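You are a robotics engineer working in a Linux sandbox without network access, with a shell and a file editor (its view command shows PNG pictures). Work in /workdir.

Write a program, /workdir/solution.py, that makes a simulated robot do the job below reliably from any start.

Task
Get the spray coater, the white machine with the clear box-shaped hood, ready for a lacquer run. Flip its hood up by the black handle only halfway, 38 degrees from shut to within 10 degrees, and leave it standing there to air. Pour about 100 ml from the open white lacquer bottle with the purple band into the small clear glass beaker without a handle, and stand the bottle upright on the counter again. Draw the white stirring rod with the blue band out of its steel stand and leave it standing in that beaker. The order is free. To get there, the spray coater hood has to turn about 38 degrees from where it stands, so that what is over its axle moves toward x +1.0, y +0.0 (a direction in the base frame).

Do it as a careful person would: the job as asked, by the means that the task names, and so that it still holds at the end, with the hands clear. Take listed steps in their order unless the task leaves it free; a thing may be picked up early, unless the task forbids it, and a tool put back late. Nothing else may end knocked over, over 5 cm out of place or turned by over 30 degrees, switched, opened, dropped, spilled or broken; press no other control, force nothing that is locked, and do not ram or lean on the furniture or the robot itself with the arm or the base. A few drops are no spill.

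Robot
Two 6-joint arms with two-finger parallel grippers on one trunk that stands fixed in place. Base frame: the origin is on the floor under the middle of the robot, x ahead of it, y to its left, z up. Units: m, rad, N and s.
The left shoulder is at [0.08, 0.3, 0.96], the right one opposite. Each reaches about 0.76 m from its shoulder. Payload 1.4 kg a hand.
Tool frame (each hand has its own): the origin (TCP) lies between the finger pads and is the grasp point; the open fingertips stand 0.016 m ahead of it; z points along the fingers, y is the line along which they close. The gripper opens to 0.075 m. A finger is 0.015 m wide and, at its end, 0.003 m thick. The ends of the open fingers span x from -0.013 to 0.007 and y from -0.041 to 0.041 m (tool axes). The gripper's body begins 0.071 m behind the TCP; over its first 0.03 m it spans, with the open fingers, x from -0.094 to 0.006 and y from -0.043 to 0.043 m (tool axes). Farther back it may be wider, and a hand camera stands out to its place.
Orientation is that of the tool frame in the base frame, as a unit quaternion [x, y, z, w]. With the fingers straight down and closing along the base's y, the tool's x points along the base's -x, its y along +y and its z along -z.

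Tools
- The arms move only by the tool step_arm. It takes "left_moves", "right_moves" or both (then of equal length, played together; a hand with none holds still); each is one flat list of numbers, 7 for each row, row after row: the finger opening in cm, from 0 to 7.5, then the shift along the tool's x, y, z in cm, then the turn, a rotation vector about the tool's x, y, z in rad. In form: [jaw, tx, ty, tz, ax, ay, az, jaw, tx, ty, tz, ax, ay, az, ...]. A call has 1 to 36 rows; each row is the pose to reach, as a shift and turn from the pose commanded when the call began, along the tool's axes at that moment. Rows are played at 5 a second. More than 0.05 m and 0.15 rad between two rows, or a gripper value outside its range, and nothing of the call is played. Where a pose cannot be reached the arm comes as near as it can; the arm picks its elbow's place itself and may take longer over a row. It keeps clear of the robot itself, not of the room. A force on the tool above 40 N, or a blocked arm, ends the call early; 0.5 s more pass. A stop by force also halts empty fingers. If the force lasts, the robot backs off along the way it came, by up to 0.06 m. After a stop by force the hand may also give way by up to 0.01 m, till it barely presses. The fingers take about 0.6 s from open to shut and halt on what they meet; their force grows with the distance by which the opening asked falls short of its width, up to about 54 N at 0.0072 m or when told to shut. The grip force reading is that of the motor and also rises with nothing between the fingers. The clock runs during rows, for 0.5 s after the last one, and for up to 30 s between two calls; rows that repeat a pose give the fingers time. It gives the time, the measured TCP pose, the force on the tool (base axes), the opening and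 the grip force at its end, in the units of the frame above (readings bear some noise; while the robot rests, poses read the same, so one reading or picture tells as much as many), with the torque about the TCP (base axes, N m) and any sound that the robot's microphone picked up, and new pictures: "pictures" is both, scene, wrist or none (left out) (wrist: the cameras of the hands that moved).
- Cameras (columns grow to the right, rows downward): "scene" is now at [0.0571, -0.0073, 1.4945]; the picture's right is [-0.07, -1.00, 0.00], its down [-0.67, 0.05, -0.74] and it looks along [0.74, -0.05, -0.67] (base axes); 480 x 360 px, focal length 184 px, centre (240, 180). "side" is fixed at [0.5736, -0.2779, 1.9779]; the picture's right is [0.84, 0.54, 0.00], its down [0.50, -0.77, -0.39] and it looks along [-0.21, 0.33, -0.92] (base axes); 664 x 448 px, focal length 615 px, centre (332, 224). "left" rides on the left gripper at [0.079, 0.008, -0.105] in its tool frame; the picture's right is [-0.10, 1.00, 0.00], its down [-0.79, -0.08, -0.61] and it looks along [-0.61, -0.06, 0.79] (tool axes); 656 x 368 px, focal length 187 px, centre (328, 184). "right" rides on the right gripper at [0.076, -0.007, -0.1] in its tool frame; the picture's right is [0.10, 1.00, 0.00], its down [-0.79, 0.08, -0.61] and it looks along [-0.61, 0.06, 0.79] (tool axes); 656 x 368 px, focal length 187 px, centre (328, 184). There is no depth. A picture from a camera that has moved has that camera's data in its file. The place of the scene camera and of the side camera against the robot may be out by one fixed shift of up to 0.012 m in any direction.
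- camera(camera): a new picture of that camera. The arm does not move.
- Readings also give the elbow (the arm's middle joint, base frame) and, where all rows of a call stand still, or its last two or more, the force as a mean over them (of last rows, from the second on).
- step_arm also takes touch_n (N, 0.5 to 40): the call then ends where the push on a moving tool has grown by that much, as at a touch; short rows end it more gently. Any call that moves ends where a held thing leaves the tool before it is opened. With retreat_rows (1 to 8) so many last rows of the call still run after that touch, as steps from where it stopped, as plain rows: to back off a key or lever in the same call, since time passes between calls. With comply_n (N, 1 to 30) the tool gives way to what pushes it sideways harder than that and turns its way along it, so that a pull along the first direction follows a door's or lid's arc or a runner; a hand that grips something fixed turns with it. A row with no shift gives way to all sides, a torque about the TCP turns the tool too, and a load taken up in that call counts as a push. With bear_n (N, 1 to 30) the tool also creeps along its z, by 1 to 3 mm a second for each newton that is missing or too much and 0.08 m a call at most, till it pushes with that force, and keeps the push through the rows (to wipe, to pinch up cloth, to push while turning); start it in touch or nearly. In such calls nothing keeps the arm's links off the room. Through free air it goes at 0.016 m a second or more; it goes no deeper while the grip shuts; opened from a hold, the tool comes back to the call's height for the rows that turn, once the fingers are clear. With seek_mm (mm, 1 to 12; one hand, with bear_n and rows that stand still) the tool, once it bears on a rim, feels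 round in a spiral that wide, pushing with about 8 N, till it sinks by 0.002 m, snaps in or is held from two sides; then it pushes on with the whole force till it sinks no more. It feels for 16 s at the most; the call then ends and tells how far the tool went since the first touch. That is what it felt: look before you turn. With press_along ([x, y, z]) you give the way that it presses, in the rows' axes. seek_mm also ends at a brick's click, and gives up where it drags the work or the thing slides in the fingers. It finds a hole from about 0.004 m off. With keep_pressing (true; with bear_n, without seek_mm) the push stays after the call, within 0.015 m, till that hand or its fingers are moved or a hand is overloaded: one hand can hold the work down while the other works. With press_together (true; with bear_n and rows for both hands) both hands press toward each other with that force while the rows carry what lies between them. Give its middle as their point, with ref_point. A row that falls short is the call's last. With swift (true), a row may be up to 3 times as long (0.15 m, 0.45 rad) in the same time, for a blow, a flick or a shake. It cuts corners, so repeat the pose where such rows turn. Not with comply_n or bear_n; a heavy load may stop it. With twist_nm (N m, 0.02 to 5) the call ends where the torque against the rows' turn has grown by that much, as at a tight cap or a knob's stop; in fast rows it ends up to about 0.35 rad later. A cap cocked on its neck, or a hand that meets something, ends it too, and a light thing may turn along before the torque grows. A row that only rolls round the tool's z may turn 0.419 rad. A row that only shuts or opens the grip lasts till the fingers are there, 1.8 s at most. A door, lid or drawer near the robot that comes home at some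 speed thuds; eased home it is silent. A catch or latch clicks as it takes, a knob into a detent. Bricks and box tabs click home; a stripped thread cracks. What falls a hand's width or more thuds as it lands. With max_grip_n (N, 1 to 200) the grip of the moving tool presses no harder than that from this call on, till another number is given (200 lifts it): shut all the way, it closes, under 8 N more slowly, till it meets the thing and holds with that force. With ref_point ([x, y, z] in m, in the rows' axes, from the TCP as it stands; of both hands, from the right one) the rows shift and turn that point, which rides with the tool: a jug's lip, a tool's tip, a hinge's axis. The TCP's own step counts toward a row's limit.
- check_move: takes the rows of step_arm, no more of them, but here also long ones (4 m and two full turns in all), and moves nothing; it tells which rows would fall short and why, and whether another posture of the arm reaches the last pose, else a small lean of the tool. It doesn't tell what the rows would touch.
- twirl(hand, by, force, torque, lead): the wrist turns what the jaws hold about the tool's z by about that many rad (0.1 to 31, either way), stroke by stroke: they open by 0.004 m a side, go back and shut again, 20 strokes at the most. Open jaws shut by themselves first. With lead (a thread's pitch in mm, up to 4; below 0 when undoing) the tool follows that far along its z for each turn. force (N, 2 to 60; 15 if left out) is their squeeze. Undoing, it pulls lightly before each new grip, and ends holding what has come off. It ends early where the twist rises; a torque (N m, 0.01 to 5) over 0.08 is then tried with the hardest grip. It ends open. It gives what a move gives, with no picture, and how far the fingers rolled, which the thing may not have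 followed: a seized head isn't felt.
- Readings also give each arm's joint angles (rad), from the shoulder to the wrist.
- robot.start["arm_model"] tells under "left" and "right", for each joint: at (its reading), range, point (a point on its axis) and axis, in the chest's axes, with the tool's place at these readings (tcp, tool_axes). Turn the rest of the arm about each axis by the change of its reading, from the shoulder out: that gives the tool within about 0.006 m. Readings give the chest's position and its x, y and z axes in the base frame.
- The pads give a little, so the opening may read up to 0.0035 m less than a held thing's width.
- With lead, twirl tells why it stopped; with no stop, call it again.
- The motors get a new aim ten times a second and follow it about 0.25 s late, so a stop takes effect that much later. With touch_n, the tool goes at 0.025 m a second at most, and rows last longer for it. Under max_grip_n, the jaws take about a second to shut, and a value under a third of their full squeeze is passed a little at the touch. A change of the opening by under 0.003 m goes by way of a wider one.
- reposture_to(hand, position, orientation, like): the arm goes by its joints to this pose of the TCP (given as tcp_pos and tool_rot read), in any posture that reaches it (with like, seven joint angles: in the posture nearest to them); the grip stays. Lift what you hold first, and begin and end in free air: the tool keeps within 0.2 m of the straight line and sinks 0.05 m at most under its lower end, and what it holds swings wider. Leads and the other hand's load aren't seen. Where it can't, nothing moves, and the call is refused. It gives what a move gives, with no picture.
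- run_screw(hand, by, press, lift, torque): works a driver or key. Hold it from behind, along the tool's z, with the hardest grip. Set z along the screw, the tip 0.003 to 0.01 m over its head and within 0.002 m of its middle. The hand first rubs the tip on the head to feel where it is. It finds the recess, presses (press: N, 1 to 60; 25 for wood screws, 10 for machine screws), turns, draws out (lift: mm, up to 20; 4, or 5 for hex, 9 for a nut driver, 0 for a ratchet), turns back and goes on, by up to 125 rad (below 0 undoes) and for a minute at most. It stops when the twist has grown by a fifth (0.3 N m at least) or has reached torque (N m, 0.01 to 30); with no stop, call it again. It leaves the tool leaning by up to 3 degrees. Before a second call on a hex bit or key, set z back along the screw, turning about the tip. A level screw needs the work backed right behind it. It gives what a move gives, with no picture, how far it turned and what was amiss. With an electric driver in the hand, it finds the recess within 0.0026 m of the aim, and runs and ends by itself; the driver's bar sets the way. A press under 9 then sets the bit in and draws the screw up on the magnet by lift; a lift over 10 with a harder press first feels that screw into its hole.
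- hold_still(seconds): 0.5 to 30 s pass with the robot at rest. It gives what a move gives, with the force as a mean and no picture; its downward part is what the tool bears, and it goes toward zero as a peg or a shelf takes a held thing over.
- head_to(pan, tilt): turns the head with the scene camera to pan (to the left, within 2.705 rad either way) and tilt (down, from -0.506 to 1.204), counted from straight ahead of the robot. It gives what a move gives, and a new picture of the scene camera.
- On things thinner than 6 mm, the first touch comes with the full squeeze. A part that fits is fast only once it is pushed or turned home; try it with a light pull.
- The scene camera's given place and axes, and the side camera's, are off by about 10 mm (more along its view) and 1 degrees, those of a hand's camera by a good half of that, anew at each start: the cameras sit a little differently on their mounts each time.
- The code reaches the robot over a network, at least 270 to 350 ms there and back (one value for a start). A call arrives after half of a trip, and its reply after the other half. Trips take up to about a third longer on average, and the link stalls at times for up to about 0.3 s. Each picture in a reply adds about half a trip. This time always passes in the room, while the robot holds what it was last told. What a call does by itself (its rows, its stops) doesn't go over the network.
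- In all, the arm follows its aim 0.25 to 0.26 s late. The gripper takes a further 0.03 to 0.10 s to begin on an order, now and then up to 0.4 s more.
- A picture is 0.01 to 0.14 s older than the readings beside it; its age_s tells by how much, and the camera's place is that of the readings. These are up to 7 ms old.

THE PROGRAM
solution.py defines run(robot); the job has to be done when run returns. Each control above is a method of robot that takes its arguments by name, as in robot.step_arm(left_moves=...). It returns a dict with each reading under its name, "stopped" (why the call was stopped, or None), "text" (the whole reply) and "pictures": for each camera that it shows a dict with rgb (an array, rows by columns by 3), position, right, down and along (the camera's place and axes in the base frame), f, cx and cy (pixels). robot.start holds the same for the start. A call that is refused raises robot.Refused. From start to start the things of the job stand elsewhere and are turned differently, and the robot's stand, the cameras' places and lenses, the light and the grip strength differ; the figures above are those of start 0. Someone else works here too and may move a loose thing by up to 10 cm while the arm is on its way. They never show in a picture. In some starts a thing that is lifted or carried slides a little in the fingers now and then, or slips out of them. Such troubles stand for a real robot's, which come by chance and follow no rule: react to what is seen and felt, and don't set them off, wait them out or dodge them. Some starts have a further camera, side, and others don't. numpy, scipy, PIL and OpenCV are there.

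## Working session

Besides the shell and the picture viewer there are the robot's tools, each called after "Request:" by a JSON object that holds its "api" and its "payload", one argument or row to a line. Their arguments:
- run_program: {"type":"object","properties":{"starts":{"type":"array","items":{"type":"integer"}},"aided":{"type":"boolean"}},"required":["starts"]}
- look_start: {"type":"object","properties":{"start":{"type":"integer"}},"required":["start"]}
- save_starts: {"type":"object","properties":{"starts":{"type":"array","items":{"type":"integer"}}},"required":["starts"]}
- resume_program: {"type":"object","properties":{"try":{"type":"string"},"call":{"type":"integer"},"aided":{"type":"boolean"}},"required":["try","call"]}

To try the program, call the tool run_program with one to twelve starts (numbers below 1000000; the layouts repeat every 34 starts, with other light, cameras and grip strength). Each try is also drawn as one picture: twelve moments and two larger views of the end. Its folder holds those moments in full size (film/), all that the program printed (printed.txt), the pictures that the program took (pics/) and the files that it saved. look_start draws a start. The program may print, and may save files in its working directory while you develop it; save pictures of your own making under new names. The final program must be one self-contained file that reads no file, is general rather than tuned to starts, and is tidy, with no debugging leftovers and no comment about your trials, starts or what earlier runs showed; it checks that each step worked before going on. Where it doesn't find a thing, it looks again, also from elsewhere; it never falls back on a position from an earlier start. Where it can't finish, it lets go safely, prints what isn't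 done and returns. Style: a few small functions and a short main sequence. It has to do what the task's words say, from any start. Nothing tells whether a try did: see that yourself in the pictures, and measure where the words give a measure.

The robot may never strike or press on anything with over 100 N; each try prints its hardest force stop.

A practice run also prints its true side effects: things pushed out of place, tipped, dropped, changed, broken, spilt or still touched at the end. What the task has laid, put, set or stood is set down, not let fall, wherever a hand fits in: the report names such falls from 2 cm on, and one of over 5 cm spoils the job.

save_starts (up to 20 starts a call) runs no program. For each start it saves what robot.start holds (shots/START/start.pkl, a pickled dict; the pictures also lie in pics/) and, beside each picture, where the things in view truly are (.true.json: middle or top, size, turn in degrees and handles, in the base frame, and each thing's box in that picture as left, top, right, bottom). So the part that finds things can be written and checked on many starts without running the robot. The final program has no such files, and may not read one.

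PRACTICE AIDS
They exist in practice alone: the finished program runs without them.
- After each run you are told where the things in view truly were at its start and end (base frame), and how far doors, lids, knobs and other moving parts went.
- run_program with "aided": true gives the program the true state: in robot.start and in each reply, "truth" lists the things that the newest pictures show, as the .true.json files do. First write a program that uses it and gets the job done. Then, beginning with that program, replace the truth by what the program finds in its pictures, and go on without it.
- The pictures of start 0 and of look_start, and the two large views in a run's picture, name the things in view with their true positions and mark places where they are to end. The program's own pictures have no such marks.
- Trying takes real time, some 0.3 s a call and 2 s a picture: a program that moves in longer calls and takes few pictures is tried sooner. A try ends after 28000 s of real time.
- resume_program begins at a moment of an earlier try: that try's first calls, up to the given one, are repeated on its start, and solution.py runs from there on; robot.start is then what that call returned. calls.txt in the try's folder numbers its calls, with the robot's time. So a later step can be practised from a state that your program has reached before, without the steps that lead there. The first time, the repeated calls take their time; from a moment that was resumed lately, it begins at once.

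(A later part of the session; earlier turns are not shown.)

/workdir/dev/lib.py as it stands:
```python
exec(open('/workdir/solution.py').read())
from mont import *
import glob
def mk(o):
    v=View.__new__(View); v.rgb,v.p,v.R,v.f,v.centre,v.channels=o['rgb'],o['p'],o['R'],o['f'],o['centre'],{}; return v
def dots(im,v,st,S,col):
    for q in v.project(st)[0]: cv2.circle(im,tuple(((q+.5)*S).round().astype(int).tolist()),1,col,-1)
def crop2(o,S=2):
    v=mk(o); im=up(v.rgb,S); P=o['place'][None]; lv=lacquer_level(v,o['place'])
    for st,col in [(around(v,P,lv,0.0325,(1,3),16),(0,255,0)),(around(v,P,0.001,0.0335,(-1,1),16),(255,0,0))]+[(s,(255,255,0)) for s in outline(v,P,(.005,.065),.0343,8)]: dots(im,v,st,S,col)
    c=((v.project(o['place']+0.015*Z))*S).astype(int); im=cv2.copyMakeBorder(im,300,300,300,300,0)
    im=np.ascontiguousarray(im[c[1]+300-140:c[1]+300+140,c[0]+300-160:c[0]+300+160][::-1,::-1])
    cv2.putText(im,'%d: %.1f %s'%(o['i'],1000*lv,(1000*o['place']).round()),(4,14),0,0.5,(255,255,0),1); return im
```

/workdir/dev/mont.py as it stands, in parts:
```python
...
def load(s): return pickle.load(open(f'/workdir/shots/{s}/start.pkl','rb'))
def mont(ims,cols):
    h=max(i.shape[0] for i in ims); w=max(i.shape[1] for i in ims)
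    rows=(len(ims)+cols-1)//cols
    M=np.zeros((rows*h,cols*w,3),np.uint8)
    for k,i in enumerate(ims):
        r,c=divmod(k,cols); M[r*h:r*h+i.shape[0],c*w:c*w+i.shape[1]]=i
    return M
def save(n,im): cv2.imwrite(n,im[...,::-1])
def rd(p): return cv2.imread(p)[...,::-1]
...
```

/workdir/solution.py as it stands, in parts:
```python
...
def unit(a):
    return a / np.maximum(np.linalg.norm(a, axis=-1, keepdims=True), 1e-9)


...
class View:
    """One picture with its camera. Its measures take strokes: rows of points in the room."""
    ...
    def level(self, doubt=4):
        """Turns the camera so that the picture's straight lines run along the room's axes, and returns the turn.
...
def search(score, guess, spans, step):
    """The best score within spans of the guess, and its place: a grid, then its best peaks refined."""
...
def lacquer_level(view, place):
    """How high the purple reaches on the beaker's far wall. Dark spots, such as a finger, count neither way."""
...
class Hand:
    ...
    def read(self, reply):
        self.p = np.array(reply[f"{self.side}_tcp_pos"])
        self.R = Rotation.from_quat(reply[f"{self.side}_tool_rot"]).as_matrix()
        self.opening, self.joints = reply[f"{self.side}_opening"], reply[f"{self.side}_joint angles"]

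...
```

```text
truly, at the end (base frame, m): spray coater hood middle [0.727, 0.07, 1.226], turned to 35.9 degrees (shut 0.0, open 75.0); lacquer bottle middle [0.54, -0.183, 0.994], turned -67.0 degrees; lab beaker middle [0.538, 0.141, 0.947], turned 180.0 degrees; wash counter top [0.5, -0.1, 0.9], turned -90.0 degrees; stirring rod middle [0.511, 0.141, 0.991], turned -148.0 degrees; potting mould middle [0.5, 0.481, 0.925], turned -90.0 degrees; measuring jug middle [0.5, 0.64, 0.972], turned -90.0 degrees; lid middle [0.52, -0.26, 0.908], turned -180.0 degrees; stirring rod stand middle [0.445, 0.173, 0.937], turned -180.0 degrees; vacuum chamber pump switch middle [0.633, 0.552, 0.943], turned to -7.0 degrees (shut -7.0, open 7.0); vacuum chamber power switch middle [0.633, 0.596, 0.943], turned to -7.0 degrees (shut -7.0, open 7.0); spray coater power switch middle [0.603, 0.202, 0.946], turned to -7.0 degrees (shut -7.0, open 7.0); circuit board middle [0.5, -0.7, 0.908], turned -180.0 degrees
truly, parts that move: spray coater hood turns from 0 (shut) to 75 (open) degrees: -0 at the start, -0 to 35.9 on the way, 35.9 at the end; spray coater power switch turns from -7 (shut) to 7 (open) degrees: -7 at the start, -7 to -7 on the way, -7 at the end; spray coater start button slides from 0 (shut) to 3 (open) mm: -0 at the start, -0 to -0 on the way, -0 at the end; wash cupboard second door turns from 0 (shut) to 95 (open) degrees: 0 at the start, 0 to 0 on the way, 0 at the end; vacuum chamber pump switch turns from -7 (shut) to 7 (open) degrees: -7 at the start, -7 to -7 on the way, -7 at the end; ultraviolet curing box power switch turns from -7 (shut) to 7 (open) degrees: -7 at the start, -7 to -7 on the way, -7 at the end; wash cupboard third door turns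 from 0 (shut) to 95 (open) degrees: 0 at the start, 0 to 0 on the way, 0 at the end; vacuum chamber power switch turns from -7 (shut) to 7 (open) degrees: -7 at the start, -7 to -7 on the way, -7 at the end

start 727297: the program ran to its end; ended at 235 s after 111 calls; force stops 0; side effects: none; picture: runs/041_start727297/film.png
truly, at the start (base frame, m): spray coater hood middle [0.727, 0.07, 1.112], turned to -0.0 degrees (shut 0.0, open 75.0); lacquer bottle middle [0.442, -0.193, 0.994], turned -27.0 degrees; lab beaker middle [0.542, -0.039, 0.947], turned -56.0 degrees; wash counter top [0.5, -0.1, 0.9], turned -90.0 degrees; stirring rod middle [0.445, 0.182, 1.008], turned -180.0 degrees; stirring rod stand middle [0.445, 0.182, 0.937], turned -180.0 degrees; lid middle [0.52, -0.26, 0.908], turned -180.0 degrees; potting mould middle [0.5, 0.49, 0.925], turned -90.0 degrees; spray coater power switch middle [0.603, 0.202, 0.946], turned to -7.0 degrees (shut -7.0, open 7.0); spray coater start button middle [0.604, 0.154, 0.946], slid to -0.0 (shut 0.0, open 0.003); spray coater stop button middle [0.604, 0.104, 0.946], slid to -0.0 (shut 0.0, open 0.003); wash cupboard second door middle [0.41, 0.365, 0.493], turned to 0.0 degrees (shut 0.0, open 95.0); measuring jug middle [0.5, 0.649, 0.972], turned -90.0 degrees; vacuum chamber pump switch middle [0.633, 0.552, 0.943], turned to -7.0 degrees (shut -7.0, open 7.0); ultraviolet curing box power switch middle [0.713, -0.311, 1.048], turned to -7.0 degrees (shut -7.0, open 7.0); wash cupboard third door middle [0.41, -0.125, 0.493], turned to 0.0 degrees (shut 0.0, open 95.0)
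truly, at the end (base frame, m): spray coater hood middle [0.73, 0.07, 1.234], turned to 38.8 degrees (shut 0.0, open 75.0); lacquer bottle middle [0.441, -0.191, 0.994], turned -25.0 degrees; lab beaker middle [0.542, -0.039, 0.947], turned -56.0 degrees; wash counter top [0.5, -0.1, 0.9], turned -90.0 degrees; stirring rod middle [0.517, -0.041, 0.992], turned -173.0 degrees; potting mould middle [0.5, 0.49, 0.925], turned -90.0 degrees; stirring rod stand middle [0.445, 0.182, 0.937], turned -180.0 degrees; lid middle [0.52, -0.26, 0.908], turned -180.0 degrees; measuring jug middle [0.5, 0.649, 0.972], turned -90.0 degrees; circuit board middle [0.5, -0.7, 0.908], turned -180.0 degrees; spray coater power switch middle [0.603, 0.202, 0.946], turned to -7.0 degrees (shut -7.0, open 7.0); vacuum chamber pump switch middle [0.633, 0.552, 0.943], turned to -7.0 degrees (shut -7.0, open 7.0)
truly, parts that move: spray coater hood turns from 0 (shut) to 75 (open) degrees: -0 at the start, -0 to 38.8 on the way, 38.8 at the end; spray coater power switch turns from -7 (shut) to 7 (open) degrees: -7 at the start, -7 to -7 on the way, -7 at the end; spray coater start button slides from 0 (shut) to 3 (open) mm: -0 at the start, -0 to -0 on the way, -0 at the end; spray coater stop button slides from 0 (shut) to 3 (open) mm: -0 at the start, -0 to -0 on the way, -0 at the end; wash cupboard second door turns from 0 (shut) to 95 (open) degrees: 0 at the start, 0 to 0 on the way, 0 at the end; vacuum chamber pump switch turns from -7 (shut) to 7 (open) degrees: -7 at the start, -7 to -7 on the way, -7 at the end; ultraviolet curing box power switch turns from -7 (shut) to 7 (open) degrees: -7 at the start, -7 to -7 on the way, -7 at the end; wash cupboard third door turns from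 0 (shut) to 95 (open) degrees: 0 at the start, 0 to 0 on the way, 0 at the end
```

```bash
cd /workdir/dev; md5sum ../solution.py ../runs/041_start95673/solution.py; cat ../runs/041_*/printed.txt | wc -c; cat > /tmp/lv41.py <<'EOF'
import sys; sys.path.insert(0,'/workdir/dev')
from lib import *
import json,os
def pic(p):
    c=json.load(open(p[:-4]+'.json')); c['rgb']=np.ascontiguousarray(rd(p)); return c
ims=[]
for run in sorted(glob.glob('/workdir/runs/041_*')):
    allp=sorted(glob.glob(run+'/pics/*.png'))
    wr=[p for p in allp if 'left' in os.path.basename(p) or 'right' in os.path.basename(p)]
    p=wr[-2]; v=View(pic(p)); v.level(8)
    guess=np.r_[(v.p+0.25*unit(v.R[:,2]*(1,1,0)))[:2],0.9]
    s,pl=search(partial(beaker_score,v),guess,(0.14,0.12,0),0.003)
    s,pl=search(partial(beaker_score,v),pl,(0.02,0.02,0.012),0.002)
    lv=lacquer_level(v,pl)
    print(os.path.basename(run),os.path.basename(p),round(s,2),pl.round(3),'level %.1f mm = %.0f ml'%(1000*lv,100+3.3*(1000*lv-31.5)))
    ims.append(crop2(dict(rgb=v.rgb,p=v.p,R=v.R,f=v.f,centre=v.centre,place=pl,i=int(run.split('start')[-1])),4))
save('/tmp/a.png',mont(ims,4))
EOF
python /tmp/lv41.py; OMP_NUM_THREADS=1 python u2.py 041
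```

```text
c94cfe4bbd9230deec1d13b99ae18374  ../solution.py
c94cfe4bbd9230deec1d13b99ae18374  ../runs/041_start95673/solution.py
0
041_start261770 132_left.png 0.43 [0.542 0.016 0.897] level 32.5 mm = 103 ml
041_start26930 125_left.png 0.43 [0.435 0.051 0.893] level 32.0 mm = 102 ml
041_start302623 122_left.png 0.53 [0.505 0.06  0.905] level 32.5 mm = 103 ml
041_start355502 144_left.png 0.52 [0.532 0.147 0.897] level 33.5 mm = 107 ml
041_start367083 126_left.png 0.54 [0.445 0.008 0.902] level 31.5 mm = 100 ml
041_start435650 136_left.png 0.53 [0.551 0.201 0.906] level 33.0 mm = 105 ml
041_start533274 138_left.png 0.53 [ 0.515 -0.101  0.902] level 32.0 mm = 102 ml
041_start664910 165_left.png 0.55 [ 0.58  -0.064  0.904] level 32.0 mm = 102 ml
041_start727297 123_left.png 0.51 [ 0.535 -0.037  0.905] level 31.0 mm = 98 ml
041_start761741 160_left.png 0.61 [0.55  0.123 0.905] level 32.0 mm = 102 ml
041_start762534 195_left.png 0.59 [0.543 0.289 0.908] level 30.5 mm = 97 ml
041_start95673 128_left.png 0.53 [ 0.46  -0.017  0.905] level 31.0 mm = 98 ml
041_start261770  l 20 el 17 h 65 p26 (-101,-36|31) (-108,-51|23) (-103,-52|20) (-105,-52|22) (-105,-52|22) (-105,-52|22) (-114,-46|31)
041_start26930   r 20 el 14 h 96 p28 (-98,-37|29) (-92,-41|22) (-92,-41|22) (-87,-44|17) (-87,-44|17) (-87,-44|17) (-80,-46|11)
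041_start302623  r 20 el 16 h 96 p23 (-95,-38|27) (-88,-42|20) (-83,-42|16) (-82,-41|16) (-82,-41|16) (-82,-41|16) (-82,-42|15)
041_start355502  r 20 el 18 h 81 p19 (-101,-35|32) (-100,-35|32) (-100,-35|32) (-100,-35|32) (-101,-35|32) (-101,-35|32) (-101,-34|33)
041_start367083  r 20 el 15 h 84 p25 (-100,-39|28) (-100,-35|31) (-100,-36|31) (-100,-35|32) (-101,-33|34) (-100,-34|33) (-95,-42|23)
041_start435650  l 20 el 18 h 75 p22 (-106,-37|34) (-105,-39|31) (-105,-39|31) (-107,-34|37) (-107,-35|36) (-107,-35|36) (-106,-38|33)
041_start533274  r 20 el 16 h 81 p21 (-101,-35|33) (-101,-36|32) (-101,-35|32) (-101,-36|32) (-101,-37|31) (-101,-37|31) (-101,-35|33)
041_start664910  r 20 el 20 h 81 p21 (-100,-38|30) (-100,-37|30) (-100,-37|30) (-100,-37|30) (-100,-37|30) (-100,-37|30) (-100,-37|30)
041_start727297  r 20 el 18 h 96 p29 (-100,-36|31) (-96,-34|30) (-96,-34|30) (-91,-38|24) (-91,-38|24) (-91,-38|24) (-80,-44|13)
041_start761741  l 20 el 18 h 96 p25 (-97,-34|31) (-88,-38|23) (-88,-38|23) (-88,-38|22) (-88,-38|22) (-88,-38|22) (-83,-37|20)
041_start762534  l  9 el 30 h107 p 9 (-81,-13|38) (-80,-13|38) (-80,-13|37) (-80,-13|37) (-80,-13|37) (-80,-13|37) (-80,-13|38)
041_start95673   r 20 el 16 h 81 p21 (-99,-37|30) (-100,-36|31) (-100,-36|31) (-99,-38|29) (-99,-38|29) (-99,-38|29) (-99,-38|29)
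```

View /tmp/a.png

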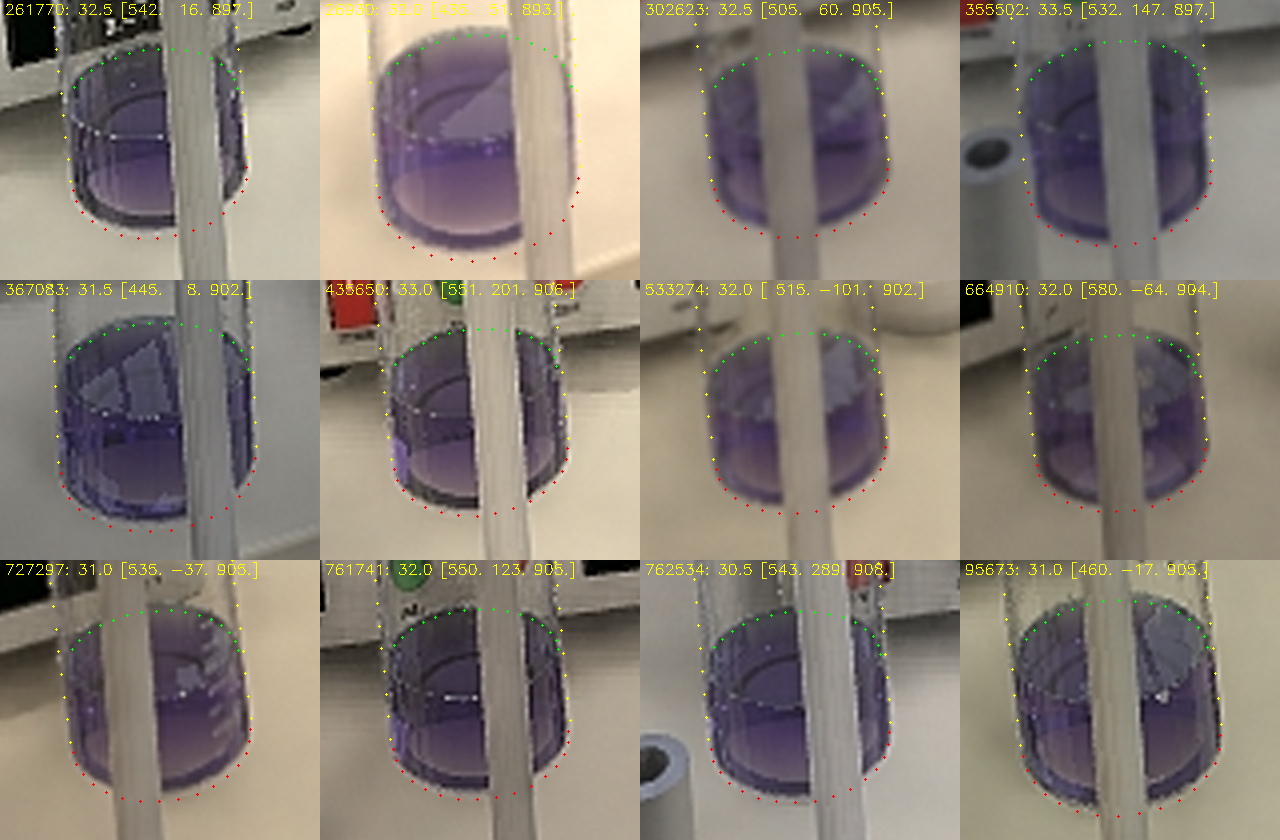

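```bash
cd /workdir && md5sum solution.py && wc -l solution.py && python3 -c "import ast;ast.parse(open('solution.py').read());print('parses')" && grep -n -i -E "truth|open\(|pickle|imwrite|\.save|DEV|debug" solution.py | head
```

```text
c94cfe4bbd9230deec1d13b99ae18374  solution.py
1059 solution.py
parses
```

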